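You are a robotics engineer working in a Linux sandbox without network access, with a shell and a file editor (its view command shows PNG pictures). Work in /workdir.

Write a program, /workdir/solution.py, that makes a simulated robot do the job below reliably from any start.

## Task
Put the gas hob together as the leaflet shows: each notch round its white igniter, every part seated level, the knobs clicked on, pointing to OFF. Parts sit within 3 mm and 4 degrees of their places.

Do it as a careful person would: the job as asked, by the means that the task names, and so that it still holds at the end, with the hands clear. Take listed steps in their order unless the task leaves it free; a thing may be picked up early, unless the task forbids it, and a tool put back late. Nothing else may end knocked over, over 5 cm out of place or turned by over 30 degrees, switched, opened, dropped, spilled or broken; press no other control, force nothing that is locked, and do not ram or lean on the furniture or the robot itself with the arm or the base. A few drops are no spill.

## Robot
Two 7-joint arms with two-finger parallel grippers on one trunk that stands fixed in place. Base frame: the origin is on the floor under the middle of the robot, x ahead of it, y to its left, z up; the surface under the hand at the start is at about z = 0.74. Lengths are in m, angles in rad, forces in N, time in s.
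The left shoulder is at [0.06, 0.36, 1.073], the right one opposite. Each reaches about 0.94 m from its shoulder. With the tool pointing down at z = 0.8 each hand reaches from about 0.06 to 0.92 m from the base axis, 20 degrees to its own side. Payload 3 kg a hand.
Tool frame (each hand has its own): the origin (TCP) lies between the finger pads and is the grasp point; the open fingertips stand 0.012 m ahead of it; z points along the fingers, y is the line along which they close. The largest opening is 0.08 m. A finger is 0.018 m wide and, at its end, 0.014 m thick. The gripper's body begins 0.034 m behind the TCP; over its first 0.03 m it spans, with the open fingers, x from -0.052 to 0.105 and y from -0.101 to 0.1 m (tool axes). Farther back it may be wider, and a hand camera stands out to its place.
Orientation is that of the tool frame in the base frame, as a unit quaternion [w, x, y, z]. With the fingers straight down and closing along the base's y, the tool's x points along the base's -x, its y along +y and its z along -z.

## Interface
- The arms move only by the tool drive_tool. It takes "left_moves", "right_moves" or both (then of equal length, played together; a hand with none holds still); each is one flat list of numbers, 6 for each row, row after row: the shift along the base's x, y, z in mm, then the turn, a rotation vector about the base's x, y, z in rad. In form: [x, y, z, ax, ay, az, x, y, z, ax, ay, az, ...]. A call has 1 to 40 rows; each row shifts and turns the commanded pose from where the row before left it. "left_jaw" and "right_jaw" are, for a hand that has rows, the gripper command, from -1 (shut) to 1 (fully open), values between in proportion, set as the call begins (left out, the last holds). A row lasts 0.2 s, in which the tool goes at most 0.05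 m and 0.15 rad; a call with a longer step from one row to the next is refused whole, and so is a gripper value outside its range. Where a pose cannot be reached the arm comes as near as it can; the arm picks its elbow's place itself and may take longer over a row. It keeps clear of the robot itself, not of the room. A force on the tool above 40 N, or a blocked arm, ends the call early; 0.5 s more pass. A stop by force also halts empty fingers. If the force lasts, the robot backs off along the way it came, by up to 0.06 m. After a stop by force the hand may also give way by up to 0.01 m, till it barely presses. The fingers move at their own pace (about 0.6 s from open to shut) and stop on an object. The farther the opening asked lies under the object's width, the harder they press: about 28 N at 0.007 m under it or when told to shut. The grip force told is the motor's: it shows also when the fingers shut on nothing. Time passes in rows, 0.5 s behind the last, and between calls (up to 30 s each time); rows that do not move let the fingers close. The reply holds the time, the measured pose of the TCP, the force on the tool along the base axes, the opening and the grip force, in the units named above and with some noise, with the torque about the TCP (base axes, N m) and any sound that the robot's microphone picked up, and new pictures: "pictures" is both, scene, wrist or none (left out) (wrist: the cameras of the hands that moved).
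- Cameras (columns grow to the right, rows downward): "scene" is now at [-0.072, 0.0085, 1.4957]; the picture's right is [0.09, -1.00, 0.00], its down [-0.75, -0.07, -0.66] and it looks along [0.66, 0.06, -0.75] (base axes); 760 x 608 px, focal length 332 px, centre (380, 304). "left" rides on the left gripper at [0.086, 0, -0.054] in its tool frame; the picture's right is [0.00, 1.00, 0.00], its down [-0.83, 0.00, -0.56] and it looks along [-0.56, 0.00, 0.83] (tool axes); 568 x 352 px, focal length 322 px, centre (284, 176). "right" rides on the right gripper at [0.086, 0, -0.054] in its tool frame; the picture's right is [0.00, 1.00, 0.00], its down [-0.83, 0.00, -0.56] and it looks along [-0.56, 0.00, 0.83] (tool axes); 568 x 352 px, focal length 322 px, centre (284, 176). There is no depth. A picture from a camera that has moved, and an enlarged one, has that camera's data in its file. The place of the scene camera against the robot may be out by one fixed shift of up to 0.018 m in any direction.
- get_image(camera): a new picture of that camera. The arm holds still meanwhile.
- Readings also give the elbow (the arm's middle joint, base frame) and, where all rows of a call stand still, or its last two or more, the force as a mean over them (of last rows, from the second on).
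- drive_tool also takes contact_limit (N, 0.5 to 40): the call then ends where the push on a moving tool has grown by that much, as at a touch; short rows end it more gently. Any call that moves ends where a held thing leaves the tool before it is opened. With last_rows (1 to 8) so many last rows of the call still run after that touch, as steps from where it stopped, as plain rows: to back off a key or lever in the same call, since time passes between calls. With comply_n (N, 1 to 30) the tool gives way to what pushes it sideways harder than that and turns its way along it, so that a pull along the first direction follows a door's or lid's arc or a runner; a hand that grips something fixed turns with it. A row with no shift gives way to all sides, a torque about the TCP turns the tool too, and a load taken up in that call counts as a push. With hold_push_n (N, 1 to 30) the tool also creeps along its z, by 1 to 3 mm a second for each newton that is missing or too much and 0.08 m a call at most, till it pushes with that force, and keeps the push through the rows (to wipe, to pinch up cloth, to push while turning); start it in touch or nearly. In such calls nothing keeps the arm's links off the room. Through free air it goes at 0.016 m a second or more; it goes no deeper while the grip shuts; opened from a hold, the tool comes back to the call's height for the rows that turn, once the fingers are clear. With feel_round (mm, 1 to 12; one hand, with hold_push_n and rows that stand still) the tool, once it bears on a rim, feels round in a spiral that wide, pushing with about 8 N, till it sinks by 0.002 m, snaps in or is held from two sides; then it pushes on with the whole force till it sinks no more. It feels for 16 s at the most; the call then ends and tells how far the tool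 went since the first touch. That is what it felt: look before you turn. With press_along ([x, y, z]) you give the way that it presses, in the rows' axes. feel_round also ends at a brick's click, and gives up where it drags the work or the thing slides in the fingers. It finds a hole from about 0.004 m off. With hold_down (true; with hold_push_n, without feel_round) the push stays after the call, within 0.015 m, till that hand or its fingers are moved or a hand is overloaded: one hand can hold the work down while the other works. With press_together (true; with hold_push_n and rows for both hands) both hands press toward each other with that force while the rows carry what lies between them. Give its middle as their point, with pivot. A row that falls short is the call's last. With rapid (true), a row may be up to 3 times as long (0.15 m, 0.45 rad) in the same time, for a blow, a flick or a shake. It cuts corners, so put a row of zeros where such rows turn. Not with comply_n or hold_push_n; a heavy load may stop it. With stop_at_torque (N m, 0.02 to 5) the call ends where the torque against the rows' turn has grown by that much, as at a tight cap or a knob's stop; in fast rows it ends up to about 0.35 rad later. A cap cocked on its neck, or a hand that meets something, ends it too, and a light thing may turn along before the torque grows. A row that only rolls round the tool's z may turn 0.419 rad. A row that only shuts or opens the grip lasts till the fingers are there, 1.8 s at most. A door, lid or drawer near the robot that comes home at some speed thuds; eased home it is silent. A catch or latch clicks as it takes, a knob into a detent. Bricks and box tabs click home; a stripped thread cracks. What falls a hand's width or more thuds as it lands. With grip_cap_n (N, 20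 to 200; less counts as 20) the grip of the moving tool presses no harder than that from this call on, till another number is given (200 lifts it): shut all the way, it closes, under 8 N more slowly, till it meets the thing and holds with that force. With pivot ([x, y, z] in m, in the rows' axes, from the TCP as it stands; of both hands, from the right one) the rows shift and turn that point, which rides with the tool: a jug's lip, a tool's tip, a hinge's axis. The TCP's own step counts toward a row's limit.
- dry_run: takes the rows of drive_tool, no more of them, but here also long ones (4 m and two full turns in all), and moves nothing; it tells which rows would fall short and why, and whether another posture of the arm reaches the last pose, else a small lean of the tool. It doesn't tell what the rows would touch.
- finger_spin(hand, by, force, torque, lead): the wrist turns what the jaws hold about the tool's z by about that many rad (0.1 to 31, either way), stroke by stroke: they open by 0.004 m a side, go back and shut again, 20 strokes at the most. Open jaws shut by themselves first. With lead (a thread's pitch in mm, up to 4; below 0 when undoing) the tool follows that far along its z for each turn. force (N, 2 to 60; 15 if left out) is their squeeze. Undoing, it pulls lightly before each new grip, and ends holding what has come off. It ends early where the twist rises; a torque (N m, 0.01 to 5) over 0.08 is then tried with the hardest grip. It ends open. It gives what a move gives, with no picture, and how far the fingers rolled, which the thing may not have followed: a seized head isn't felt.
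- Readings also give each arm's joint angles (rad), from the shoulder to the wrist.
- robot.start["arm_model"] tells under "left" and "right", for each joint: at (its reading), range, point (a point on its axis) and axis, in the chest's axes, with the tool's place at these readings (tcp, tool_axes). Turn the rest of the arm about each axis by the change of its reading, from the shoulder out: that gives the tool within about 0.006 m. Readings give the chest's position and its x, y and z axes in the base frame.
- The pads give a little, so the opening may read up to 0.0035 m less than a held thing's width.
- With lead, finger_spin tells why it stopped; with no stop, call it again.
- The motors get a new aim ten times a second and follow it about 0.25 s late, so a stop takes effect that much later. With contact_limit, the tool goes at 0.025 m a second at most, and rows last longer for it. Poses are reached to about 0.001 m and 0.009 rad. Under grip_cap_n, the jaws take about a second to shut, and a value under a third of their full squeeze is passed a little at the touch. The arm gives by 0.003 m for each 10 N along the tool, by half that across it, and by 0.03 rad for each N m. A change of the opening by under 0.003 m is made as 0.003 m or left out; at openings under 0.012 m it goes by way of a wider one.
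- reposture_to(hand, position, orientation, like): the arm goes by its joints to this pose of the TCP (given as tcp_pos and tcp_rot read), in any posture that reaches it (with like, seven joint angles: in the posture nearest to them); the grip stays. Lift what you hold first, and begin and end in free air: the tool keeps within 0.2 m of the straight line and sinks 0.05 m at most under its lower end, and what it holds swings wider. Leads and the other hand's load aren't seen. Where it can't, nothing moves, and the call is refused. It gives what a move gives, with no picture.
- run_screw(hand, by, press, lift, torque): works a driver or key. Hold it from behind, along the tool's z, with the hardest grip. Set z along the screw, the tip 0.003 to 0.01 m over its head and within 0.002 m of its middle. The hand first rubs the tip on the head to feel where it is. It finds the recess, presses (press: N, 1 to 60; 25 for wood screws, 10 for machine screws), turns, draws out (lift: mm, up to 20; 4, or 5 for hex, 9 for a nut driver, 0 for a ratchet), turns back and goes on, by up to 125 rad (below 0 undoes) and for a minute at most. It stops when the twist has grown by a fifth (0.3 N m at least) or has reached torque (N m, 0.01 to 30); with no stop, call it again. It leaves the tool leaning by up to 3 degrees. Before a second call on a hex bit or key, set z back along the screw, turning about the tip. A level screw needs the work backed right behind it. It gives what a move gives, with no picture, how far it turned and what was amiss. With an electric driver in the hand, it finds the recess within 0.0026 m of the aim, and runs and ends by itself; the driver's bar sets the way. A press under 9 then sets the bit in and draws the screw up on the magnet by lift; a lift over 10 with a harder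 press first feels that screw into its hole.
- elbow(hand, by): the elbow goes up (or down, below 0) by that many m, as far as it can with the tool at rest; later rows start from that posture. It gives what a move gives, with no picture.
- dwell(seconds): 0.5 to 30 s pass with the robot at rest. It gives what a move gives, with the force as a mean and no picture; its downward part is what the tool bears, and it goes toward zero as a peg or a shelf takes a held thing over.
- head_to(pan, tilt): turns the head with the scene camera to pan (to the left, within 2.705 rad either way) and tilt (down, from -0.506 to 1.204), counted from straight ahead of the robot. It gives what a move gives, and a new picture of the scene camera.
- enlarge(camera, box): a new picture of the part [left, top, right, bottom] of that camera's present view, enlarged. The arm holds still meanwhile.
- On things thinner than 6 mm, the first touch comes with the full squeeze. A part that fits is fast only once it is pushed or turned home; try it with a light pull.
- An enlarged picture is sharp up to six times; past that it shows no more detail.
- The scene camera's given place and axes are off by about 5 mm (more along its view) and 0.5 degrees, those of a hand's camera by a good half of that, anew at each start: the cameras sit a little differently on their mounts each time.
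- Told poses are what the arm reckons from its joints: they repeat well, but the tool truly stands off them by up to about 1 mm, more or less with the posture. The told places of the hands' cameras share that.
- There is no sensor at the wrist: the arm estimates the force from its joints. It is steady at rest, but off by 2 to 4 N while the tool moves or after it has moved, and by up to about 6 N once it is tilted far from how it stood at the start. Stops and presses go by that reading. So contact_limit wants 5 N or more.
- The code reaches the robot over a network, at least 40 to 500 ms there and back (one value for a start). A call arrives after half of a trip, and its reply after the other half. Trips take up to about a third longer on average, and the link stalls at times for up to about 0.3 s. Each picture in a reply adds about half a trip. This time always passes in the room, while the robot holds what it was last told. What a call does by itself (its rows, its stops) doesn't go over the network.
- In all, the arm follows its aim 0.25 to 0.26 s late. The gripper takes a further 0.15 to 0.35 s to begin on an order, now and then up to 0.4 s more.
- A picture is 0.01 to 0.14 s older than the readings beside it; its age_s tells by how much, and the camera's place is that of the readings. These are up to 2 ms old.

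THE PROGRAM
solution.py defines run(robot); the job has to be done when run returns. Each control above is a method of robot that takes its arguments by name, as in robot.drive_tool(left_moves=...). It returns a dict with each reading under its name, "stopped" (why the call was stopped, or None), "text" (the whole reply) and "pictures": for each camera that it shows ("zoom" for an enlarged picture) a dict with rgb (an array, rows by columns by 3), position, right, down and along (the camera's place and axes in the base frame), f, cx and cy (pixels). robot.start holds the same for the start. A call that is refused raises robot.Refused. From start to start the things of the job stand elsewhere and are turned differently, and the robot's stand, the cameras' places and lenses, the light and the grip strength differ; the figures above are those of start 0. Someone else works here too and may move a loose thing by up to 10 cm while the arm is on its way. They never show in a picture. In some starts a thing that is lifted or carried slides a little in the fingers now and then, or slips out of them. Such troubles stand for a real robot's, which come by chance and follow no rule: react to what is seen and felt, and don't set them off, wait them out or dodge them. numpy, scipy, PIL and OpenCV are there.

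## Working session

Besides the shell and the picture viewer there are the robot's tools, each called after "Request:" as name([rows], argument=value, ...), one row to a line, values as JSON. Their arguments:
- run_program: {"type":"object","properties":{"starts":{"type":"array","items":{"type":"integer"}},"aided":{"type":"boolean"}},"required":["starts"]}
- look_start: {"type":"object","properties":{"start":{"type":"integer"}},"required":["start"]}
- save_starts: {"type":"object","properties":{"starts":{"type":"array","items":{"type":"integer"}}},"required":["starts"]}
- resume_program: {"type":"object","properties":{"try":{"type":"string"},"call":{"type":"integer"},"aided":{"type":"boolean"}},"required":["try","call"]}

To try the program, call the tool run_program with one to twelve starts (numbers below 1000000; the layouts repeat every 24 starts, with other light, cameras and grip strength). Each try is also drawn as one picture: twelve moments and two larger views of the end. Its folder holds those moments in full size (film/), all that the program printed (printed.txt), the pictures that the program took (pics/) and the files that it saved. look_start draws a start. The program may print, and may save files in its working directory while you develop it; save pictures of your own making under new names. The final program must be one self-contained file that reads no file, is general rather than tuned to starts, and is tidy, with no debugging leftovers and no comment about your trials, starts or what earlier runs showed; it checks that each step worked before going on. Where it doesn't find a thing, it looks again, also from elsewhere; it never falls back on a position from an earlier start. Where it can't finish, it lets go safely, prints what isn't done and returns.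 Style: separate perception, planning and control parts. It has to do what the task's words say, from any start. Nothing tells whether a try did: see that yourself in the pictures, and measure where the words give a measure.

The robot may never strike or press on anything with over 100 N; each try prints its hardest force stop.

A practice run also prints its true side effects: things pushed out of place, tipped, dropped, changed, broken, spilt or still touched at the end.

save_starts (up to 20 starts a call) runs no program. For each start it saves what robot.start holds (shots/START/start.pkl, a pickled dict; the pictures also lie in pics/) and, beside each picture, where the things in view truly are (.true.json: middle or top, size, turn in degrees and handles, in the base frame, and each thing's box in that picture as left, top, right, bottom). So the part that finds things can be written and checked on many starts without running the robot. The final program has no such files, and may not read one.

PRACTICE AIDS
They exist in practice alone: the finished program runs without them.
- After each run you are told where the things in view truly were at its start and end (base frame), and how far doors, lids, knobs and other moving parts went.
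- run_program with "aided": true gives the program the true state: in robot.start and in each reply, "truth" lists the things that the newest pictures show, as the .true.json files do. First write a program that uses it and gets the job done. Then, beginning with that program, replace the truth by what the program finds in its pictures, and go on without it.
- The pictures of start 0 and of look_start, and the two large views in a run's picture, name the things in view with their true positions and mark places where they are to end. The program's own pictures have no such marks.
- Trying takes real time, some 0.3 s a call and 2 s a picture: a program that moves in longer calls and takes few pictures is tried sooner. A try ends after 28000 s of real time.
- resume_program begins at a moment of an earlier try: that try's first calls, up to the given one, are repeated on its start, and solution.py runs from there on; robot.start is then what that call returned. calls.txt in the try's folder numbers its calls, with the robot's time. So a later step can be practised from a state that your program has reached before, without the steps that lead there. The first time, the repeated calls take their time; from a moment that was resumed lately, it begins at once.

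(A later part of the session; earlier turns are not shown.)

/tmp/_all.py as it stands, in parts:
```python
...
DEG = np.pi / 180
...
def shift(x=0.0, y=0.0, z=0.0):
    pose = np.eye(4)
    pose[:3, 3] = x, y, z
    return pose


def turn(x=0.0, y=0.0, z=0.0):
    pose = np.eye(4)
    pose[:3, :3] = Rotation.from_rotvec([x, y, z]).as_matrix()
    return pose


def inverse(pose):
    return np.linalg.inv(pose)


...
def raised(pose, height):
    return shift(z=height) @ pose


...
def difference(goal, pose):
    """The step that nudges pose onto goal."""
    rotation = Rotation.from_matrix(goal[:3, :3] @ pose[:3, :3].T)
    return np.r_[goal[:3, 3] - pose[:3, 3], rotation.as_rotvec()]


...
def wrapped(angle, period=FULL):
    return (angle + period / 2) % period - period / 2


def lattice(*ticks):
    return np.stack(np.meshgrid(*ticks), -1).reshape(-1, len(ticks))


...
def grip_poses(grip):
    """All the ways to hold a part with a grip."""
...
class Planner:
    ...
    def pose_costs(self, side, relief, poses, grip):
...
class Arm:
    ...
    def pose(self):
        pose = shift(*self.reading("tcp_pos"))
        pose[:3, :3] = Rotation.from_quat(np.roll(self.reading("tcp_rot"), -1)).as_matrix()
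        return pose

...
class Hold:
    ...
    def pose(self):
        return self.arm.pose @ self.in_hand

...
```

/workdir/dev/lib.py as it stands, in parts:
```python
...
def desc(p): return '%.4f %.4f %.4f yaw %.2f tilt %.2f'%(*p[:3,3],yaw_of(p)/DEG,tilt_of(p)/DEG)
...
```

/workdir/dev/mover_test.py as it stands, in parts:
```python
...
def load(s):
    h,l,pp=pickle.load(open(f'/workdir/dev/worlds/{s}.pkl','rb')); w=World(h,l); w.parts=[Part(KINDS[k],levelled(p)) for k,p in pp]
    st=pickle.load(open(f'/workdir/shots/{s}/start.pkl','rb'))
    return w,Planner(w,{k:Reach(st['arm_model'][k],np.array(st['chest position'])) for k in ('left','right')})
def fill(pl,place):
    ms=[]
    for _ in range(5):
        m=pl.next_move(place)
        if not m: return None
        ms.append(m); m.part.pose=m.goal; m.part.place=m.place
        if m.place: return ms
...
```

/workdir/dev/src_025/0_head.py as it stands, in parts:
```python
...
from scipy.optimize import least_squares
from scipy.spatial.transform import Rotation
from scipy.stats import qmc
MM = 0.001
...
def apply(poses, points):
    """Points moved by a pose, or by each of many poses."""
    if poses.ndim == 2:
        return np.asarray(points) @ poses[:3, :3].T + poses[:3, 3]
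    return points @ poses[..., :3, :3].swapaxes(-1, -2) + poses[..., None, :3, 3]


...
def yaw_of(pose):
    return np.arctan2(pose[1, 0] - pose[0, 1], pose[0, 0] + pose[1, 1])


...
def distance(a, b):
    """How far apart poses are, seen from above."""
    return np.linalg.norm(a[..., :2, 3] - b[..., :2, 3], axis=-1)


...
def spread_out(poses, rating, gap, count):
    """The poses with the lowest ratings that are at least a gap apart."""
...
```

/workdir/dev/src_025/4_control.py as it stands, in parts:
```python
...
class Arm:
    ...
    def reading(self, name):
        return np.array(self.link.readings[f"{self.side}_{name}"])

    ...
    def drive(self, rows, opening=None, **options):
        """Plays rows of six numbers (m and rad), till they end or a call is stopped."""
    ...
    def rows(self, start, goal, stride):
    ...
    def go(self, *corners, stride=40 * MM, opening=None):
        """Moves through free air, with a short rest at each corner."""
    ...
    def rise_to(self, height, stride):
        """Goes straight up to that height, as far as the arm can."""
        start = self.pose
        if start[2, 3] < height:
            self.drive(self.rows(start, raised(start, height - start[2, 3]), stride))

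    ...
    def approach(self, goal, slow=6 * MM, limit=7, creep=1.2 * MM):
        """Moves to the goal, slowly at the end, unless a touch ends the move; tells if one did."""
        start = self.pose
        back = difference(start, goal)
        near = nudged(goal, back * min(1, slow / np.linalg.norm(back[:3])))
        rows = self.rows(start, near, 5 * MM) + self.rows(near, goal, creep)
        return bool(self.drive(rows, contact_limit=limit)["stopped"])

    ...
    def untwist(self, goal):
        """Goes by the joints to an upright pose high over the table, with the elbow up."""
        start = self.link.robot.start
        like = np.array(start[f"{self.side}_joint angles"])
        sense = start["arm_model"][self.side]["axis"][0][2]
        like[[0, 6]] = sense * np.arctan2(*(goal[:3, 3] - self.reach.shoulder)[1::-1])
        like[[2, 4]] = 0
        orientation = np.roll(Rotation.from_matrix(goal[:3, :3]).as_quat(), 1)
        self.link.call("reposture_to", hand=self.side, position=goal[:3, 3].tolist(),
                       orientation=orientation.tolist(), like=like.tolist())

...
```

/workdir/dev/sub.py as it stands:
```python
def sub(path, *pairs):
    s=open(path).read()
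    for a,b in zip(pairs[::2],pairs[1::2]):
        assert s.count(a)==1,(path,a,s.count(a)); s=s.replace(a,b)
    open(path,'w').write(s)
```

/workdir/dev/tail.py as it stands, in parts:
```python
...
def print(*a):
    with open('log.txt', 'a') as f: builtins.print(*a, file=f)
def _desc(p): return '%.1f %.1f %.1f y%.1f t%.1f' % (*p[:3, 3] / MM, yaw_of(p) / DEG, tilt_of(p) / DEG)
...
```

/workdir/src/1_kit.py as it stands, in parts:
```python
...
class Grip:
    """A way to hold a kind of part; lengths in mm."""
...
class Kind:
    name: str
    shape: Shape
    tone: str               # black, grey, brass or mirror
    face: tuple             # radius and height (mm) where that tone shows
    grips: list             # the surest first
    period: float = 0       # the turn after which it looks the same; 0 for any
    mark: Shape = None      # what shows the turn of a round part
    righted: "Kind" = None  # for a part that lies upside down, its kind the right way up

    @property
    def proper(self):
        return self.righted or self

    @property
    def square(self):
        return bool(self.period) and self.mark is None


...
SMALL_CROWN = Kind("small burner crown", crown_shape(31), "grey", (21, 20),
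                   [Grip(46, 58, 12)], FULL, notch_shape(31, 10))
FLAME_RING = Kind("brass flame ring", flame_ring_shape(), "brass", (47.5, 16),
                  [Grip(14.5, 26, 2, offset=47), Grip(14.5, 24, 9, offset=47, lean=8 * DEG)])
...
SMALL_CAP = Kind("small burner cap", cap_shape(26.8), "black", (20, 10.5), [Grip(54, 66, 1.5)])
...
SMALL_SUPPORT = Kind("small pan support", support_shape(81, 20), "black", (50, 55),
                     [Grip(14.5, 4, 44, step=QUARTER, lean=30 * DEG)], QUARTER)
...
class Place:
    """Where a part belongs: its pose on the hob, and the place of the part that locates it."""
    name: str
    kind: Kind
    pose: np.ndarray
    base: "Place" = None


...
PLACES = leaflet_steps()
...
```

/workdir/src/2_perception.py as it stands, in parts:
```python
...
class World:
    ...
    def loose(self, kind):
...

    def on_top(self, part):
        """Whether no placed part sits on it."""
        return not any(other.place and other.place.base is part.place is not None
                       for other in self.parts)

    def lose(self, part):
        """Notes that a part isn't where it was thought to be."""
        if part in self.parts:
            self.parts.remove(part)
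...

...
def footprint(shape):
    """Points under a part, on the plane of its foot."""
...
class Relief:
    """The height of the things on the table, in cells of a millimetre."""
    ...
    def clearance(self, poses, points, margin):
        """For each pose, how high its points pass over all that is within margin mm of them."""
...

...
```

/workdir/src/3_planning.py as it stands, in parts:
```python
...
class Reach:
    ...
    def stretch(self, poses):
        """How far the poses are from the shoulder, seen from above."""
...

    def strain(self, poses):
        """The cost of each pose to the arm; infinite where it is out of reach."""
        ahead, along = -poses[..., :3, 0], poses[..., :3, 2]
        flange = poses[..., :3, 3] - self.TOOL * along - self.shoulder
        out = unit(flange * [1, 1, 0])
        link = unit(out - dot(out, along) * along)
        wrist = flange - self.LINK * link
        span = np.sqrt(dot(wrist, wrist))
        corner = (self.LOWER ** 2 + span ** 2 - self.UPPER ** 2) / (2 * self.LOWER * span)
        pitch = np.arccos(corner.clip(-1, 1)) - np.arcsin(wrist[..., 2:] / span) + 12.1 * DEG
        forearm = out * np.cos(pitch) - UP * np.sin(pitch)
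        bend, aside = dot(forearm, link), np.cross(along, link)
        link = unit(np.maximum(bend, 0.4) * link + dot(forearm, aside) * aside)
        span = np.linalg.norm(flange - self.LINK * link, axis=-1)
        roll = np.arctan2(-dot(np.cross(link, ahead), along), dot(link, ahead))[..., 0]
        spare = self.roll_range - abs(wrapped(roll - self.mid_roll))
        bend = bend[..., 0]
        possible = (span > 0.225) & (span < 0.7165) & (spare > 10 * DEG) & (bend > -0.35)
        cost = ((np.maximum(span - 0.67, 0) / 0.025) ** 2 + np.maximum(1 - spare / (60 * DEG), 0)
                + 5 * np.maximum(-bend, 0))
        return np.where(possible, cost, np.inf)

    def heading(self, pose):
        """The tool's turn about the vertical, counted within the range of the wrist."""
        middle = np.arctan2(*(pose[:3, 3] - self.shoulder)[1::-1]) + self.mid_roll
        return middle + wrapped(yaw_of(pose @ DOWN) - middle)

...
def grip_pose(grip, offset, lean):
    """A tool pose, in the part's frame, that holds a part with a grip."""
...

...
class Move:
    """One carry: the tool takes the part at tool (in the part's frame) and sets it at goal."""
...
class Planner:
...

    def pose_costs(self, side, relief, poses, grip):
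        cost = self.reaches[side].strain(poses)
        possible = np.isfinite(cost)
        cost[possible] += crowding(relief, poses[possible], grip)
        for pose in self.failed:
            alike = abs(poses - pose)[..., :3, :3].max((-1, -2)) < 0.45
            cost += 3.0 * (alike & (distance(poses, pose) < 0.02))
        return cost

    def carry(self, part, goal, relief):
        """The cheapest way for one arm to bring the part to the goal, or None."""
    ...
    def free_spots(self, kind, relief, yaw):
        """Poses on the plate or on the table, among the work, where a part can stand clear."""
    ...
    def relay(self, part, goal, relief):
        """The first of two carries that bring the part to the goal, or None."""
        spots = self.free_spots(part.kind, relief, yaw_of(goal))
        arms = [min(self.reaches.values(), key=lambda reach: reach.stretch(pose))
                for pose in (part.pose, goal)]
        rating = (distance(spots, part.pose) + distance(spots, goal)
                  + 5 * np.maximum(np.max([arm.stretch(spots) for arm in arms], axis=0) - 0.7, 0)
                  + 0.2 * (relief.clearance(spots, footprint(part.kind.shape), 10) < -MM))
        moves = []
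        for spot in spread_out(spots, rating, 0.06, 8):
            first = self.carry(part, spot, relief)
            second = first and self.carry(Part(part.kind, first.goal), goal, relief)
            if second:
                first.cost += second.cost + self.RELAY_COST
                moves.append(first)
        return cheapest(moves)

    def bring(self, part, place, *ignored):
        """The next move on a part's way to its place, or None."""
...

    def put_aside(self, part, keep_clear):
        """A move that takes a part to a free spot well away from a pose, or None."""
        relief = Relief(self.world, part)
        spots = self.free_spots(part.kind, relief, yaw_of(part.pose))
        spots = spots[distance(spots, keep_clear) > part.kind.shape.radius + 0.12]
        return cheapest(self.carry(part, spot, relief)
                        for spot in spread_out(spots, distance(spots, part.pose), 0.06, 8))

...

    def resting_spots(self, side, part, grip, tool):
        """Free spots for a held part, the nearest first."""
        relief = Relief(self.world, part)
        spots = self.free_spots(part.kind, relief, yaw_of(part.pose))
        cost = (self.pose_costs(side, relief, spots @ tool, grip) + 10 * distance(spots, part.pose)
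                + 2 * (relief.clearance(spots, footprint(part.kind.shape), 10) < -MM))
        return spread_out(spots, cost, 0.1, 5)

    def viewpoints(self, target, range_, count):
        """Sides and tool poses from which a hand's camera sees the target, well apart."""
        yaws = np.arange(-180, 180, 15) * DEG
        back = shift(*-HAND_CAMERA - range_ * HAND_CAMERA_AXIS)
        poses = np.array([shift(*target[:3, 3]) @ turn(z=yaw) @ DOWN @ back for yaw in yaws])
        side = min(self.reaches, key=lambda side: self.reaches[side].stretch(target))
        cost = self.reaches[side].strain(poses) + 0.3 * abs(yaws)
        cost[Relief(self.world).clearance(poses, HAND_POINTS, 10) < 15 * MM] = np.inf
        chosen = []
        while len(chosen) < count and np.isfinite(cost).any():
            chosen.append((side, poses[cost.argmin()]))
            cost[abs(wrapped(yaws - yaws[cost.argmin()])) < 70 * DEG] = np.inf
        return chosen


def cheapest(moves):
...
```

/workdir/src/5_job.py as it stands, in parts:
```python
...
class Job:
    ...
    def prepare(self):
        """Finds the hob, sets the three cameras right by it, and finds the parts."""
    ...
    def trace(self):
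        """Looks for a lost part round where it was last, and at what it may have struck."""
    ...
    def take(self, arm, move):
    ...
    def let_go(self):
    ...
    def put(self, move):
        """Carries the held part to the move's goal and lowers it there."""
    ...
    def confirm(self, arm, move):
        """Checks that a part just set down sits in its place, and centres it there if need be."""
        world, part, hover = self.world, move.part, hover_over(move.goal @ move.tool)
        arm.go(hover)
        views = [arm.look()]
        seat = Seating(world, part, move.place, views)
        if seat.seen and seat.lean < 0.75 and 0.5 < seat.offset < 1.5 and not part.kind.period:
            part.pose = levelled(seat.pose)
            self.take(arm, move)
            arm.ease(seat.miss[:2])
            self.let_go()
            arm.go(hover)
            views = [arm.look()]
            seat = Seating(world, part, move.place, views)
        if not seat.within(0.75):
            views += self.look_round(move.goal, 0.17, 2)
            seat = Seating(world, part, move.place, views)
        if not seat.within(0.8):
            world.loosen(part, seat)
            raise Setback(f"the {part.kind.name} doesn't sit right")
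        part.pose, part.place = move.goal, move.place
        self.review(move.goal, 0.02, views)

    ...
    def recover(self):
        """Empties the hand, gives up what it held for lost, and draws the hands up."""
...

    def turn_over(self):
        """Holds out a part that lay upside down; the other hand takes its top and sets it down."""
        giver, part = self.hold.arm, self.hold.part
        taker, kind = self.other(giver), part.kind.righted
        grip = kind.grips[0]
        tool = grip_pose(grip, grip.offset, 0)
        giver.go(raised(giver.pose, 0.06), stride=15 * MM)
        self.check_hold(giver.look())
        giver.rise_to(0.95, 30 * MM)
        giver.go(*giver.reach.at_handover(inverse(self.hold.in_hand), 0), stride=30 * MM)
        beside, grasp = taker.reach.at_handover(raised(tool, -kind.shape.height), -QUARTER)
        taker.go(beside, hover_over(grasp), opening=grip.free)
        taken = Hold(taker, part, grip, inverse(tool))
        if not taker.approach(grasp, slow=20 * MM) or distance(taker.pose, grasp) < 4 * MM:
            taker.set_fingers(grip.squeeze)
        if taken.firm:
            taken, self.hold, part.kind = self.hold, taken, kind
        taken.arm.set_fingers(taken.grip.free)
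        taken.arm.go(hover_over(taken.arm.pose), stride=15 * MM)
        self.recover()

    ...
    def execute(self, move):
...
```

```bash
cd /workdir; grep calib runs/031_start0/log.txt; sed -n '/MOVE.*wok burner base/,/MOVE.*large burner crown/p;/MOVE.*flame ring.*-> brass/,/MOVE.*inner/p;/MOVE.*ring cap/,/MOVE.*large burner cap/p' runs/031_start0/log.txt | cut -c1-170; grep -n 'black_ring\|flame_ring' runs/031_start0/log.txt | cut -c1-170; grep ERR runs/031_start{0,11}/log.txt
```

```text
calib left 1.0 1.2 -3.4 -0.1 -0.1 -0.0 | 620.0 101.3 780.8 y-0.1 t0.0
calib right 0.1 -1.3 -5.4 -0.2 -0.1 -0.1 | 619.3 100.5 780.4 y0.1 t0.0
[145] t=376 MOVE right wok burner base g0 at 663.0 -228.7 740.8 y42.9 t0.1 cost 5.0 lean 0 head 43 -> 549.7 210.9 780.6 y11.3 t0.0
    [147] sight q0.63 (0.63 0.62) s0.95 d 0.3 -0.8 -0.8 0.0 0.2 0.1 | f-t -0.6 0.5 -0.0 t0 z[0.74, 0.764]
    grip 29.2 miss 0.1 0.0 0.3 -0.0 0.0 -0.0
    [155] check_hold q0.62 (0.62 0.62) s0.66 d -0.5 0.2 -0.2 0.1 0.1 -0.2 | f-t -0.3 0.6 0.1 t0 z[0.81, 0.834]
    down -0.0 -0.4 -0.6 -0.2 -0.1 -0.2
[163] t=416 MOVE left wok burner base g0 at 549.7 210.6 780.0 y11.0 t0.3 cost 0.0 lean 0 head 11 -> wok burner base
    [167] sight q0.61 (0.61 0.61) s0.95 d 0.6 1.7 0.3 0.4 0.2 -1.5 | f-t 1.3 2.2 0.3 t0 z[0.78, 0.804]
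    grip 29.2 miss -0.1 0.1 0.1 -0.1 0.2 -0.4
    [175] check_hold q0.58 (0.58 0.58) s0.66 d -0.3 0.7 0.4 0.1 0.2 -0.6 | f-t 1.1 1.9 0.7 t1 z[0.811, 0.837]
    [175] target hob q0.64 s0.05 d 1.3 0.3 -0.4 0.0 0.0 -0.0 
    down -0.3 -0.1 0.9 -0.0 -0.1 -0.1
    [182] target hob q0.54 s0.06 d 0.7 0.4 -0.4 -0.0 0.0 0.0 
    [182] seated confirm wok_burner_base q0.58 (0.58 0.58) s0.96 d 0.4 0.3 0.2 0.2 0.0 -0.1 | f-t 0.8 1.5 0.4 t0 z[0.782, 0.806]
    [182] target hob q0.54 s0.06 d 0.7 0.4 -0.4 -0.0 0.0 0.0 
    [182] seated review wok_burner_base q0.58 (0.58 0.58) s0.96 d 0.4 0.3 0.2 0.2 0.0 -0.1 | f-t 0.8 1.5 0.4 t0 z[0.782, 0.806]
[182] t=452 MOVE right large burner crown g0 at 639.7 -363.7 740.1 y-26.9 t0.1 cost 0.0 lean 0 head -27 -> large burner crown
[225] t=529 MOVE left brass flame ring g1 at 529.9 83.3 778.3 y-0.0 t0.2 cost 0.8 lean 0 head -0 -> brass flame ring
    [229] sight q0.53 (0.53 0.52) s0.67 d 0.1 0.2 1.3 -0.2 -0.2 0.0 | f-t 0.1 1.5 -0.4 t180 z[0.78, 0.796]
    grip 14.2 miss -0.4 -0.2 0.0 -0.3 -0.2 0.1
    [237] check_hold q0.66 (0.66 0.65) s0.44 d -0.7 1.1 -0.6 -0.4 -0.2 0.0 | f-t 0.5 1.2 0.2 t179 z[0.822, 0.84]
    [237] target hob q0.19 s0.12 d 1.6 -1.8 0.6 0.0 -0.0 0.0 
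    [237] target wok burner base q0.55 s0.45 d 0.8 0.6 -0.3 0.1 0.1 0.0 | f-t 0.5 1.4 0.3 t0 z[0.782, 0.806]
    down -0.9 -0.1 -0.4 0.1 0.0 -0.2
    [247] target hob q0.55 s0.06 d 0.4 0.7 -0.3 0.1 0.0 -0.0 
    [247] seated confirm brass_flame_ring q0.47 (0.47 0.50) s0.67 d -1.2 -0.2 -0.4 0.0 0.0 0.0 | f-t -0.1 1.3 -0.2 t180 z[0.794, 0.81]
    [247] target hob q0.55 s0.06 d 0.4 0.7 -0.3 0.1 0.0 -0.0 
    [247] seated review brass_flame_ring q0.47 (0.47 0.50) s0.67 d -1.2 -0.2 -0.4 0.0 0.0 0.0 | f-t -0.1 1.3 -0.2 t180 z[0.794, 0.81]
[247] t=568 MOVE left upturned brass inner crown g0 at 558.1 -57.8 780.0 y0.0 t0.1 cost 0.5 lean 0 head -30 -> 550.0 0.0 1000.0 y30.0 t0.0
[301] t=691 MOVE left black ring cap g1 at 636.2 691.5 740.3 y0.0 t0.1 cost 2.8 lean 0 head 0 -> black ring cap
    [303] sight q0.52 (0.52 0.51) s0.83 d -0.3 0.9 0.4 -0.0 -0.0 0.0 | f-t -0.1 2.4 1.7 t0 z[0.74, 0.751]
    grip 20.5 miss -0.3 0.1 0.3 -0.0 0.1 -0.1
    [311] check_hold q0.51 (0.29 0.51) s0.54 d -0.1 0.7 -5.2 -1.1 1.1 0.0 | f-t 0.8 1.7 1.2 t2 z[0.828, 0.843]
    [311] target hob q0.59 s0.04 d 0.6 0.8 -0.2 0.0 0.0 0.0 
    [311] target brass flame ring q0.54 s0.45 d -0.7 0.5 -0.2 0.1 0.0 0.0 | f-t 1.0 1.3 0.4 t180 z[0.794, 0.81]
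    down -0.9 0.1 -0.6 0.2 0.0 -0.2
    [318] target hob q0.54 s0.07 d 0.7 0.9 0.1 0.0 -0.0 -0.1 
    [318] seated confirm black_ring_cap q0.57 (0.57 0.59) s0.83 d -1.4 0.6 -0.8 0.0 0.1 0.0 | f-t 0.2 1.4 1.9 t0 z[0.804, 0.815]
    [318] target hob q0.54 s0.07 d 0.7 0.9 0.1 0.0 -0.0 -0.1 
    [318] seated review black_ring_cap q0.57 (0.57 0.59) s0.83 d -1.4 0.6 -0.8 0.0 0.1 0.0 | f-t 0.2 1.4 1.9 t0 z[0.804, 0.815]
    [318] target hob q0.54 s0.07 d 0.7 0.9 0.1 0.0 -0.0 -0.1 
    [318] seated review brass_inner_crown q0.61 (0.61 0.63) s0.79 d 0.0 1.7 0.1 -0.0 -0.1 -0.0 | f-t 0.5 1.4 1.3 t0 z[0.798, 0.817]
[318] t=724 MOVE left wok burner cap g1 at 500.4 -267.6 740.6 y-0.0 t0.0 cost 3.0 lean 8 head -15 -> wok burner cap
    [320] sight q0.81 (0.81 0.80) s0.72 d 1.3 -0.6 -0.0 0.0 0.0 -0.0 | f-t -0.2 0.9 0.6 t0 z[0.74, 0.752]
    grip 40.7 miss 0.4 0.6 0.1 -0.2 -0.3 0.2
    [328] check_hold q0.58 (0.58 0.62) s0.47 d 1.0 0.8 -0.2 -0.3 -0.5 -0.0 | f-t 0.8 1.1 0.5 t1 z[0.841, 0.853]
    [328] target hob q0.57 s0.06 d 0.6 0.7 0.1 0.1 0.0 -0.0 
    [328] target brass inner crown q0.62 s0.79 d 0.7 2.3 0.1 0.0 -0.0 0.0 | f-t 0.4 1.2 1.2 t0 z[0.798, 0.817]
    down -0.2 -0.2 -0.4 -0.2 -0.2 0.2
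    [338] target hob q0.52 s0.07 d 0.5 1.0 -0.2 0.1 -0.0 -0.1 
    [338] seated confirm wok_burner_cap q0.72 (0.52 0.72) s0.72 d -0.7 1.1 0.9 0.2 -1.9 -0.0 | f-t 0.3 1.9 1.2 t0 z[0.811, 0.823]
    [338] target hob q0.52 s0.07 d 0.5 1.0 -0.2 0.1 -0.0 -0.1 
    [338] seated review black_ring_cap q0.53 (0.53 0.54) s0.82 d -1.3 0.5 -0.8 0.1 0.2 0.0 | f-t -0.0 1.2 1.5 t0 z[0.804, 0.815]
    [338] target hob q0.52 s0.07 d 0.5 1.0 -0.2 0.1 -0.0 -0.1 
    [338] seated review wok_burner_cap q0.72 (0.52 0.72) s0.72 d -0.7 1.1 0.9 0.2 -1.9 -0.0 | f-t 0.3 1.9 1.2 t0 z[0.811, 0.823]
[338] t=760 MOVE right large burner cap g0 at 762.9 -432.6 740.7 y0.0 t0.0 cost 0.5 lean 0 head 0 -> large burner cap
76:    [247] seated confirm brass_flame_ring q0.47 (0.47 0.50) s0.67 d -1.2 -0.2 -0.4 0.0 0.0 0.0 | f-t -0.1 1.3 -0.2 t180 z[0.794, 0.81]
78:    [247] seated review brass_flame_ring q0.47 (0.47 0.50) s0.67 d -1.2 -0.2 -0.4 0.0 0.0 0.0 | f-t -0.1 1.3 -0.2 t180 z[0.794, 0.81]
101:    [301] seated review brass_flame_ring q0.57 (0.57 0.57) s0.76 d -1.6 -0.3 -0.3 0.1 0.0 0.0 | f-t 0.5 1.8 0.1 t180 z[0.794, 0.81]
112:    [318] seated confirm black_ring_cap q0.57 (0.57 0.59) s0.83 d -1.4 0.6 -0.8 0.0 0.1 0.0 | f-t 0.2 1.4 1.9 t0 z[0.804, 0.815]
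114:    [318] seated review black_ring_cap q0.57 (0.57 0.59) s0.83 d -1.4 0.6 -0.8 0.0 0.1 0.0 | f-t 0.2 1.4 1.9 t0 z[0.804, 0.815]
127:    [338] seated review black_ring_cap q0.53 (0.53 0.54) s0.82 d -1.3 0.5 -0.8 0.1 0.2 0.0 | f-t -0.0 1.2 1.5 t0 z[0.804, 0.815]
246:    [549] seated review black_ring_cap q0.56 (0.56 0.57) s0.78 d -1.1 0.6 -0.7 0.1 0.2 0.0 | f-t 0.0 1.7 1.6 t0 z[0.804, 0.815]
runs/031_start0/log.txt:ERR -1.0,0.0 -1.0,0.0 0.0,0.0 -2.0,-1.0 -1.0,1.0 -2.0,-2.0 -1.0,1.0 -1.0,0.0 0.0,0.0 -0.0,0.0 -1.0,-1.0 -1.0,0.0 -0.0,0.0 -0.0,0.0 -0.0,0.0 - -
runs/031_start11/log.txt:ERR -1.0,0.0 -0.0,0.0 0.0,0.0 -1.0,0.0 -0.0,-1.0 -1.0,-1.0 -0.0,-1.0 -0.0,0.0 0.0,0.0 -1.0,0.0 -1.0,-1.0 -0.0,-1.0 -0.0,0.0 -0.0,0.0 -1.0,0.0 - -
```

```bash
cd /workdir; cat > /tmp/e.py <<'EOF'
exec(open('dev/sub.py').read())
s=open('src/3_planning.py').read()
a=s.index('    def put_aside'); b=s.index('    def resting_spots')
s=s[:a]+'''    def put_aside(self, part, keep_clear, gap=0.12):
        """A move that takes a part to a free spot, a gap away from a pose, or None."""
        relief = Relief(self.world, part)
        spots = self.free_spots(part.kind, relief, yaw_of(part.pose))
        spots = spots[distance(spots, keep_clear) > part.kind.shape.radius + gap]
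        return cheapest(self.carry(part, spot, relief)
                        for spot in spread_out(spots, distance(spots, part.pose), 0.06, 8))

    def next_move(self, place):
        """The next move towards filling a place; it may first clear the way. None if none."""
        world, site = self.world, self.world.hob @ place.pose
        freed, self.freed = self.freed, None
        if freed in world.parts and (move := self.put_aside(freed, freed.pose)):
            return move
        covers = [part for later in PLACES[PLACES.index(place):] for part in world.parts
                  if part.place is later and distance(part.pose, site) < 0.02]
        if covers:
            return self.put_aside(covers[-1], site)
        wanted, litter = world.loose(place.kind), world.litter(place)
        at_hand = [part for part in litter if part in wanted][:1]
        for part in litter:
            if part not in at_hand and (
                    move := self.put_aside(part, site, place.kind.shape.radius + 0.05)):
                return move
        for parts in (at_hand, [part for part in wanted if part.strayed], wanted):
            if move := cheapest(self.bring(part, place) for part in parts):
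                return move
        return self.make_room(wanted, place)

    def make_room(self, wanted, place):
        """A move that takes away what keeps the hand from one of the wanted parts, or None."""
        world = self.world
        for part in wanted:
            for other in sorted(world.parts, key=lambda one: distance(one.pose, part.pose))[1:7]:
                if (world.on_top(other) and self.bring(part, place, other)
                        and (move := self.put_aside(other, part.pose))):
                    self.freed = other.place and part
                    return move
        return None

'''+s[b:]
open('src/3_planning.py','w').write(s)
sub('src/2_perception.py','''    def on_top(self, part):''','''    def litter(self, place):
        """The loose parts that lie on the hob at a place or close by it, the highest first."""
        room = apply(self.hob @ place.pose, footprint(place.kind.shape))[:, :2]
        return [part for part in sorted(self.parts, key=lambda part: -part.pose[2, 3])
                if part.place is None and part.pose[2, 3] > self.table + 25 * MM
                and cdist(room, apply(part.pose, footprint(part.kind.shape))[:, :2]).min() < 0.015]

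    def on_top(self, part):''')
sub('src/0_head.py','from scipy.spatial.transform','from scipy.spatial.distance import cdist\nfrom scipy.spatial.transform')
EOF
python3 /tmp/e.py; ls /tmp/world*.pkl dev/worlds | head -40; cat dev/mover_test.py
```

```text
/tmp/world0.pkl
/tmp/world1.pkl
/tmp/world10.pkl
/tmp/world11.pkl
/tmp/world2.pkl
/tmp/world3.pkl
/tmp/world4.pkl
/tmp/world5.pkl
/tmp/world6.pkl
/tmp/world7.pkl
/tmp/world8.pkl
/tmp/world9.pkl

dev/worlds:
0.pkl
1.pkl
10.pkl
11.pkl
12.pkl
13.pkl
14.pkl
15.pkl
16.pkl
17.pkl
18.pkl
19.pkl
2.pkl
20.pkl
3.pkl
4.pkl
5.pkl
6.pkl
7.pkl
8.pkl
9.pkl
exec(open('/workdir/dev/lib.py').read())
import copy
def load(s):
    h,l,pp=pickle.load(open(f'/workdir/dev/worlds/{s}.pkl','rb')); w=World(h,l); w.parts=[Part(KINDS[k],levelled(p)) for k,p in pp]
    st=pickle.load(open(f'/workdir/shots/{s}/start.pkl','rb'))
    return w,Planner(w,{k:Reach(st['arm_model'][k],np.array(st['chest position'])) for k in ('left','right')})
def fill(pl,place):
    ms=[]
    for _ in range(5):
        m=pl.next_move(place)
        if not m: return None
        ms.append(m); m.part.pose=m.goal; m.part.place=m.place
        if m.place: return ms
if __name__=='__main__':
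  for s in map(int,sys.argv[1:]):
    w,pl=load(s); rng=np.random.default_rng(s)
    for place in PLACES:
        state=[(p.pose,p.place) for p in w.parts]
        def restore():
            for p,(a,b) in zip(w.parts,state): p.pose,p.place=a,b
        part=pl.next_move(place).part; rel=Relief(w,part); n=0
        for _ in range(60):
            a,d=rng.uniform(0,FULL),rng.uniform(0.05,0.1); new=shift(d*np.cos(a),d*np.sin(a))@part.pose
            if rel.clearance(new,footprint(part.kind.shape),4)<-3*MM or new[0,3]<0.37: continue
            part.pose=new; part.strayed=True
            others=[p for p in w.loose(part.kind) if p is not part]
            m=pl.bring(part,place); ok=bool(m) or (not others and bool(fill(pl,place)))
            print(s,part.kind.name.replace(' ','_'),'%.3f %.3f'%tuple(new[:2,3]),'%.3f'%min(r.stretch(new) for r in pl.reaches.values()),'OK' if ok else 'FAIL','%.1f'%m.cost if m else -1,flush=True)
            part.strayed=False; restore(); n+=1
            if n==4: break
        assert fill(pl,place)
```

```bash
cd /workdir; cat > dev/litter_test.py <<'EOF'
__name__='x'; exec(open('/workdir/dev/mover_test.py').read())
for s in map(int,sys.argv[1:]):
    w,pl=load(s); rng=np.random.default_rng(s+100); out=[]
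    for part in rng.choice(w.parts,3,replace=False):
        spots=pl.free_spots(part.kind,Relief(w,part),0.0); spots=spots[spots[:,2,3]>0.77]
        if len(spots): part.pose=spots[rng.integers(len(spots))]; out.append('<%s>'%part.kind.name)
    for place in PLACES:
        txt=''
        for _ in range(8):
            m=pl.next_move(place)
            if not m: txt+='FAIL'; break
            if m.place:
                o=[p for p in w.litter(place) if p is not m.part]
                if o: txt+='OVERLAP'
            txt+='%s%s(%.0f)'%('' if m.part.kind is place.kind else '!',m.side[0].upper(),m.cost); m.part.pose=m.goal; m.part.place=m.place
            if m.place: break
        else: txt+='LOOP'
        out.append(txt)
    print(s,' '.join(out),flush=True)
EOF
(timeout 560 python3 dev/litter_test.py 0 2 4 6 8 10 12 14 > /tmp/a.txt & timeout 560 python3 dev/litter_test.py 1 3 5 7 9 11 13 15 > /tmp/b.txt; wait); cat /tmp/a.txt /tmp/b.txt
```

```text
Traceback (most recent call last):
Traceback (most recent call last):
  File "/workdir/dev/litter_test.py", line 1, in <module>
    __name__='x'; exec(open('/workdir/dev/mover_test.py').read())
                  ~~~~^^^^^^^^^^^^^^^^^^^^^^^^^^^^^^^^^^^^^^^^^^^
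  File "<string>", line 1, in <module>
  File "<string>", line 4, in <module>
  File "/tmp/_all.py", line 438, in <module>
    @dataclass(frozen=True, eq=False)
     ~~~~~~~~~^^^^^^^^^^^^^^^^^^^^^^^
AttributeError: 'NoneType' object has no attribute '__dict__'. Did you mean: '__dir__'?
  File "/workdir/dev/litter_test.py", line 1, in <module>
    __name__='x'; exec(open('/workdir/dev/mover_test.py').read())
                  ~~~~^^^^^^^^^^^^^^^^^^^^^^^^^^^^^^^^^^^^^^^^^^^
  File "<string>", line 1, in <module>
  File "<string>", line 4, in <module>
  File "/tmp/_all.py", line 438, in <module>
    @dataclass(frozen=True, eq=False)
     ~~~~~~~~~^^^^^^^^^^^^^^^^^^^^^^^
    return _process_class(cls, init, repr, eq, order, unsafe_hash,
                          frozen, match_args, kw_only, slots,
                          weakref_slot)
    and _is_type(type, cls, dataclasses, dataclasses.KW_ONLY,
        ~~~~~~~~^^^^^^^^^^^^^^^^^^^^^^^^^^^^^^^^^^^^^^^^^^^^^
                 _is_kw_only))):
                 ^^^^^^^^^^^^
    ns = sys.modules.get(cls.__module__).__dict__
         ^^^^^^^^^^^^^^^^^^^^^^^^^^^^^^^^^^^^^^^^
AttributeError: 'NoneType' object has no attribute '__dict__'. Did you mean: '__dir__'?
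```

```bash
cd /workdir; python3 - <<'EOF'
exec(open('dev/sub.py').read())
sub('src/1_kit.py','righted: "Kind" = None ','righted: object = None ','base: "Place" = None','base: object = None')
EOF
(timeout 560 python3 dev/litter_test.py 0 2 4 6 8 10 12 14 > /tmp/a.txt & timeout 560 python3 dev/litter_test.py 1 3 5 7 9 11 13 15 > /tmp/b.txt; wait); cat /tmp/a.txt /tmp/b.txt
```

```text
0 <knob bezel> <brass inner crown> R(5)L(0) R(0) !L(0)R(0) L(1) L(3) L(3) L(3) R(1) R(4) R(0) R(0) R(0) R(0) R(0) R(0) L(0) L(0) R(3) L(0)
2 <small burner cap> <large burner crown> !L(2)L(2) L(0) R(0) L(9)L(1) L(3) L(3) L(3) R(1) L(2) L(0) L(0) R(0) L(1) R(0) R(0) L(0) L(1) R(4) L(0)
4 <brass inner crown> <knob bezel> <coffee pot ring> L(0) !L(0)!L(0)R(1) R(0) L(12)L(1) L(3) !L(0)L(3) L(3) R(1) R(2) L(0) L(0) R(0) L(0) R(0) R(0) !L(0)L(0) !L(0)L(0) !L(0)R(1) L(0)
6 <control knob> <large burner cap> <small burner crown> !L(0)L(2) !L(0)R(1) L(0) L(10)L(1) L(3) L(3) L(3) L(1) R(4) L(0) R(0) R(0) L(0) R(0) R(0) L(0) L(2) R(3) L(0)
8 <control knob> <brass inner crown> L(0) R(1) R(0) L(3) L(3) L(3) L(3) R(1) R(1) L(0) L(0) R(0) L(0) R(0) R(0) L(0) L(0) R(1) L(0)
10 <knob bezel> <small burner cap> <control knob> !L(0)L(0) R(1) R(0) L(4) L(3) L(3) L(3) R(1) L(1) L(0) L(0) !L(0)R(0) L(0) R(0) R(0) L(0) L(0) R(1) L(0)
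12 <wok burner base> <wok burner cap> L(0) R(1) R(0) L(2) L(3) L(3) L(3) R(1) R(3) L(0) L(0) R(0) L(0) R(0) R(0) L(0) L(0) R(1) L(0)
14 <knob bezel> <control knob> L(3) R(1) R(0) L(2) L(3) L(3) L(3) R(1) R(6) L(0) L(0) R(0) L(1) R(0) R(0) L(0) L(0) R(2) L(0)
1 <knob bezel> <brass flame ring> <control knob> L(3) R(0) !L(0)R(0) L(1) L(3) L(3) L(3) R(1) R(4) L(0) R(0) !L(0)R(0) L(0) R(0) R(0) L(0) L(0) R(3) L(0)
3 <brass flame ring> <small burner crown> L(2) R(0) FAIL FAIL L(0) L(3) L(3) R(1) R(2) R(0) R(0) OVERLAPR(1) R(0) R(0) OVERLAPR(1) L(0) L(0) OVERLAPR(1) L(0)
5 <black ring cap> <knob bezel> <control knob> L(2) R(0) !L(0)R(0) L(1) L(3) L(3) L(3) R(1) R(6) L(0) R(0) R(0) R(0) R(0) L(0) L(0) R(0) L(0) L(0)
7 <control knob> <knob bezel> L(4) R(0) !L(0)R(0) L(1) L(3) L(3) L(3) R(1) R(8) L(0) R(0) R(0) L(0) R(0) R(0) L(0) L(0) R(0) L(0)
9 <control knob> <small burner crown> <coffee pot ring> !L(0)L(3) !L(0)R(0) L(0) L(1) L(3) L(3) L(3) R(1) R(11) R(0) R(0) R(0) L(0) R(0) R(0) L(0) L(0) !L(0)R(1) L(0)
11 <knob bezel> <large burner cap> L(2) R(0) !L(0)R(0) L(1) L(3) L(3) L(3) R(1) !R(1)R(6) R(0) R(0) L(0) R(0) R(0) R(0) L(0) R(0) L(0) L(0)
13 <wok burner cap> <black ring cap> L(0) R(1) R(0) L(9)L(1) L(3) L(3) L(3) R(1) !R(2)R(6) L(0) L(0) R(0) L(0) L(0) R(0) L(0) L(0) R(0) L(0)
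15 <black ring cap> <small burner cap> <knob bezel> L(0) R(1) R(0) L(1) L(3) L(3) L(3) R(1) L(1) L(0) L(0) R(0) L(0) R(0) R(0) L(0) L(0) R(1) L(0)
```

```bash
cd /workdir; cat > /tmp/t.py <<'EOF'
__name__='x'; exec(open('/workdir/dev/mover_test.py').read())
s=3; w,pl=load(s); rng=np.random.default_rng(s+100)
for part in rng.choice(w.parts,3,replace=False):
    spots=pl.free_spots(part.kind,Relief(w,part),0.0); spots=spots[spots[:,2,3]>0.77]
    if len(spots): part.pose=spots[rng.integers(len(spots))]; print(part.kind.name,desc(inverse(w.hob)@part.pose))
for place in PLACES[:2]: fill(pl,place)
place=PLACES[2]; print([p.kind.name for p in w.litter(place)])
for k in (SMALL_CROWN,FLAME_RING):
  p=w.loose(k)[0]; rel=Relief(w,p)
  for g in p.kind.grips:
    for side in pl.reaches: print(k.name,side,np.sort(pl.pose_costs(side,rel,p.pose@grip_poses(g),g))[:3])
  print(len(pl.free_spots(k,rel,0)), pl.put_aside(p,w.hob@place.pose,0.081))
EOF
python3 /tmp/t.py
```

```text
brass flame ring -0.0900 0.0000 0.0000 yaw 0.00 tilt 0.00
small burner crown -0.0900 0.0000 0.0000 yaw 0.00 tilt 0.00
[]
small burner crown left [inf inf inf]
small burner crown right [inf inf inf]
1765 None
brass flame ring left [inf inf inf]
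brass flame ring right [inf inf inf]
brass flame ring left [inf inf inf]
brass flame ring right [inf inf inf]
800 None
```

```bash
cd /workdir; cp -r src dev/src_031b; cat > /tmp/e.py <<'EOF'
exec(open('dev/sub.py').read())
sub('src/3_planning.py',
'''    def strain(self, poses):''','''    def bearing(self, pose):
        return np.arctan2(*(pose[:3, 3] - self.shoulder)[1::-1])

    def strain(self, poses):''',
"middle = np.arctan2(*(pose[:3, 3] - self.shoulder)[1::-1]) + self.mid_roll","middle = self.bearing(pose) + self.mid_roll",
'''    def pose_costs(self''','''    def nearer_side(self, pose):
        return min(self.reaches, key=lambda side: self.reaches[side].stretch(pose))

    def pose_costs(self''',
'''        arms = [min(self.reaches.values(), key=lambda reach: reach.stretch(pose))
                for pose in (part.pose, goal)]
''','''        arms = [self.reaches[self.nearer_side(pose)] for pose in (part.pose, goal)]
''',
"        side = min(self.reaches, key=lambda side: self.reaches[side].stretch(target))\n","        side = self.nearer_side(target)\n",
'''    def put_aside(self''','''    def drag(self, part, _, *ignored):
        """A move that draws a far part nearer, under shut fingers on its near side, or None."""
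        kind, side = part.kind, self.nearer_side(part.pose)
        reach, relief = self.reaches[side], Relief(self.world, part, *ignored)
        back = reach.bearing(part.pose) + np.pi - yaw_of(part.pose)
        aside = wrapped(back, kind.period) if kind.square else 0.0
        grip, moves = Grip(0, 0, kind.face[1]), []
        tool = (turn(z=back - aside) @ shift(kind.face[0] * MM) @ turn(z=aside)
                @ grip_pose(grip, 0, 52 * DEG))
        for yaw, length in lattice(back + np.arange(-60, 61, 20) * DEG, [0.03, 0.05, 0.08]):
            way = np.array([part.pose @ shift(step * np.cos(yaw), step * np.sin(yaw))
                            for step in np.linspace(0, length, 9)])
            cost = self.pose_costs(side, relief, way @ tool, grip).max()
            if (np.isfinite(cost) and reach.stretch(part.pose) > 0.8
                    and relief.clearance(way[1:], footprint(kind.shape), 4).min() > -3 * MM):
                moves.append(Move(cost + 100 * reach.stretch(way[-1]), side, part, grip, tool,
                                  way[-1]))
        return cheapest(moves)

    def put_aside(self''',
'''        for parts in (at_hand, [part for part in wanted if part.strayed], wanted):
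            if move := cheapest(self.bring(part, place) for part in parts):
                return move
        return self.make_room(wanted, place)

    def make_room(self, wanted, place):
        """A move that takes away what keeps the hand from one of the wanted parts, or None."""
''','''        for fetch in (self.bring, self.drag):
            for parts in (at_hand, [part for part in wanted if part.strayed], wanted):
                if move := cheapest(fetch(part, place) for part in parts):
                    return move
            if move := self.make_room(fetch, wanted, place):
                return move
        return None

    def make_room(self, fetch, wanted, place):
        """A move that takes away what keeps the hand from fetching a wanted part, or None."""
''',
"self.bring(part, place, other)","fetch(part, place, other)")
sub('src/4_control.py',"sense * np.arctan2(*(goal[:3, 3] - self.reach.shoulder)[1::-1])","sense * self.reach.bearing(goal)")
sub('src/5_job.py','''        self.take(arm, move)
        if move.part.kind.righted:
            self.turn_over()
            return
        self.put(move)
        self.let_go()
        if move.place:
            self.confirm(arm, move)
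''','''        if not move.grip.width:
            self.drag(arm, move)
        elif move.part.kind.righted:
            self.take(arm, move)
            self.turn_over()
        else:
            self.take(arm, move)
            self.put(move)
            self.let_go()
            if move.place:
                self.confirm(arm, move)
''',
'''    def turn_over(self):''','''    def drag(self, arm, move):
        """Presses on a part and draws it over the table; it is then looked for anew."""
        arm.go(raised(move.grasp, 12 * MM))
        self.world.lose(move.part)
        if arm.approach(raised(move.grasp, -8 * MM), slow=20 * MM):
            start = raised(arm.pose, -2.5 * MM)
            end = shift(*difference(move.goal, move.part.pose)[:2]) @ start
            arm.drive([*arm.rows(arm.pose, start, 1 * MM), *arm.rows(start, end, 5 * MM)])
        arm.rise_to(0.85, 10 * MM)

    def turn_over(self):''')
EOF
python3 /tmp/e.py
cat > dev/exp_drag.py <<'EOF'


_prepare3 = Job.prepare
def _forces(job, arm, txt): print('   F', txt, arm.reading('force'), _desc(arm.pose))
_drag = Job.drag
def _logged_drag(job, arm, move):
    old = Arm.drive
    def d(self, *a, **k):
        r = old(self, *a, **k); _forces(job, self, str(r['stopped'])[:40]); return r
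    Arm.drive = d
    try: _drag(job, arm, move)
    finally: Arm.drive = old
    print('DRAGGED', move.part.kind.name, _desc(move.part.pose), '->', _desc(move.goal), 'stretch %.3f' % arm.reach.stretch(move.part.pose))
Job.drag = _logged_drag
def _assemble(job):
    job.prepare(); w, pl = job.world, job.planner
    for kind in (FLAME_RING, SMALL_CAP, SMALL_SUPPORT):
        for out in (True, False):
            try:
                part = max(w.loose(kind), key=lambda p: pl.reaches[pl.nearer_side(p.pose)].stretch(p.pose))
                move = pl.drag(part, None)
                if not move:
                    m = pl.make_room(pl.drag, [part], None); print('room', kind.name, m and m.part.kind.name)
                    if not m: break
                    job.execute(m); move = pl.drag(part, None)
                if out:
                    reach = pl.reaches[move.side]; b = reach.bearing(part.pose); d = 0.912 - reach.stretch(move.grasp)
                    move.goal = shift(d * np.cos(b), d * np.sin(b)) @ part.pose
                job.execute(move)
                while w.lost: job.trace()
            except Setback as e: print('setback', e); job.recover()
            except Exception: print(traceback.format_exc())
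Job.assemble = _assemble
EOF
python3 dev/build.py dev/tail.py dev/exp_drag.py; (timeout 500 python3 dev/mover_test.py 0 6 > /tmp/a.txt & timeout 500 python3 dev/mover_test.py 1 11 > /tmp/b.txt; wait); cat /tmp/a.txt /tmp/b.txt | awk '$5>0.86'
```

```text
2175 lines
0 small_burner_cap 0.948 -0.422 0.890 OK -1
0 small_burner_cap 0.929 -0.444 0.873 OK 8.0
0 small_pan_support 0.960 -0.296 0.902 OK -1
0 small_pan_support 0.984 -0.290 0.926 OK -1
0 small_pan_support 0.957 -0.272 0.901 OK -1
0 small_pan_support 0.956 -0.220 0.907 OK -1
6 brass_flame_ring 0.885 0.768 0.920 OK -1
6 brass_flame_ring 0.962 0.690 0.961 FAIL -1
6 small_burner_cap 0.972 -0.455 0.917 FAIL -1
6 small_burner_cap 0.923 -0.445 0.868 OK 6.1
6 small_burner_cap 0.975 -0.359 0.915 FAIL -1
6 small_pan_support 0.942 0.484 0.890 FAIL -1
6 small_pan_support 0.907 0.554 0.869 OK 4.9
6 small_pan_support 0.921 -0.271 0.865 OK 4.2
6 small_pan_support 0.916 -0.246 0.864 OK 4.1
1 brass_flame_ring 0.914 0.679 0.912 OK -1
1 brass_flame_ring 0.854 0.705 0.865 OK 9.5
1 small_burner_cap 0.962 -0.384 0.902 OK -1
1 small_pan_support 0.950 -0.239 0.898 FAIL -1
11 small_pan_support 0.920 -0.292 0.863 OK 3.6
11 small_pan_support 0.940 -0.223 0.890 FAIL -1
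```

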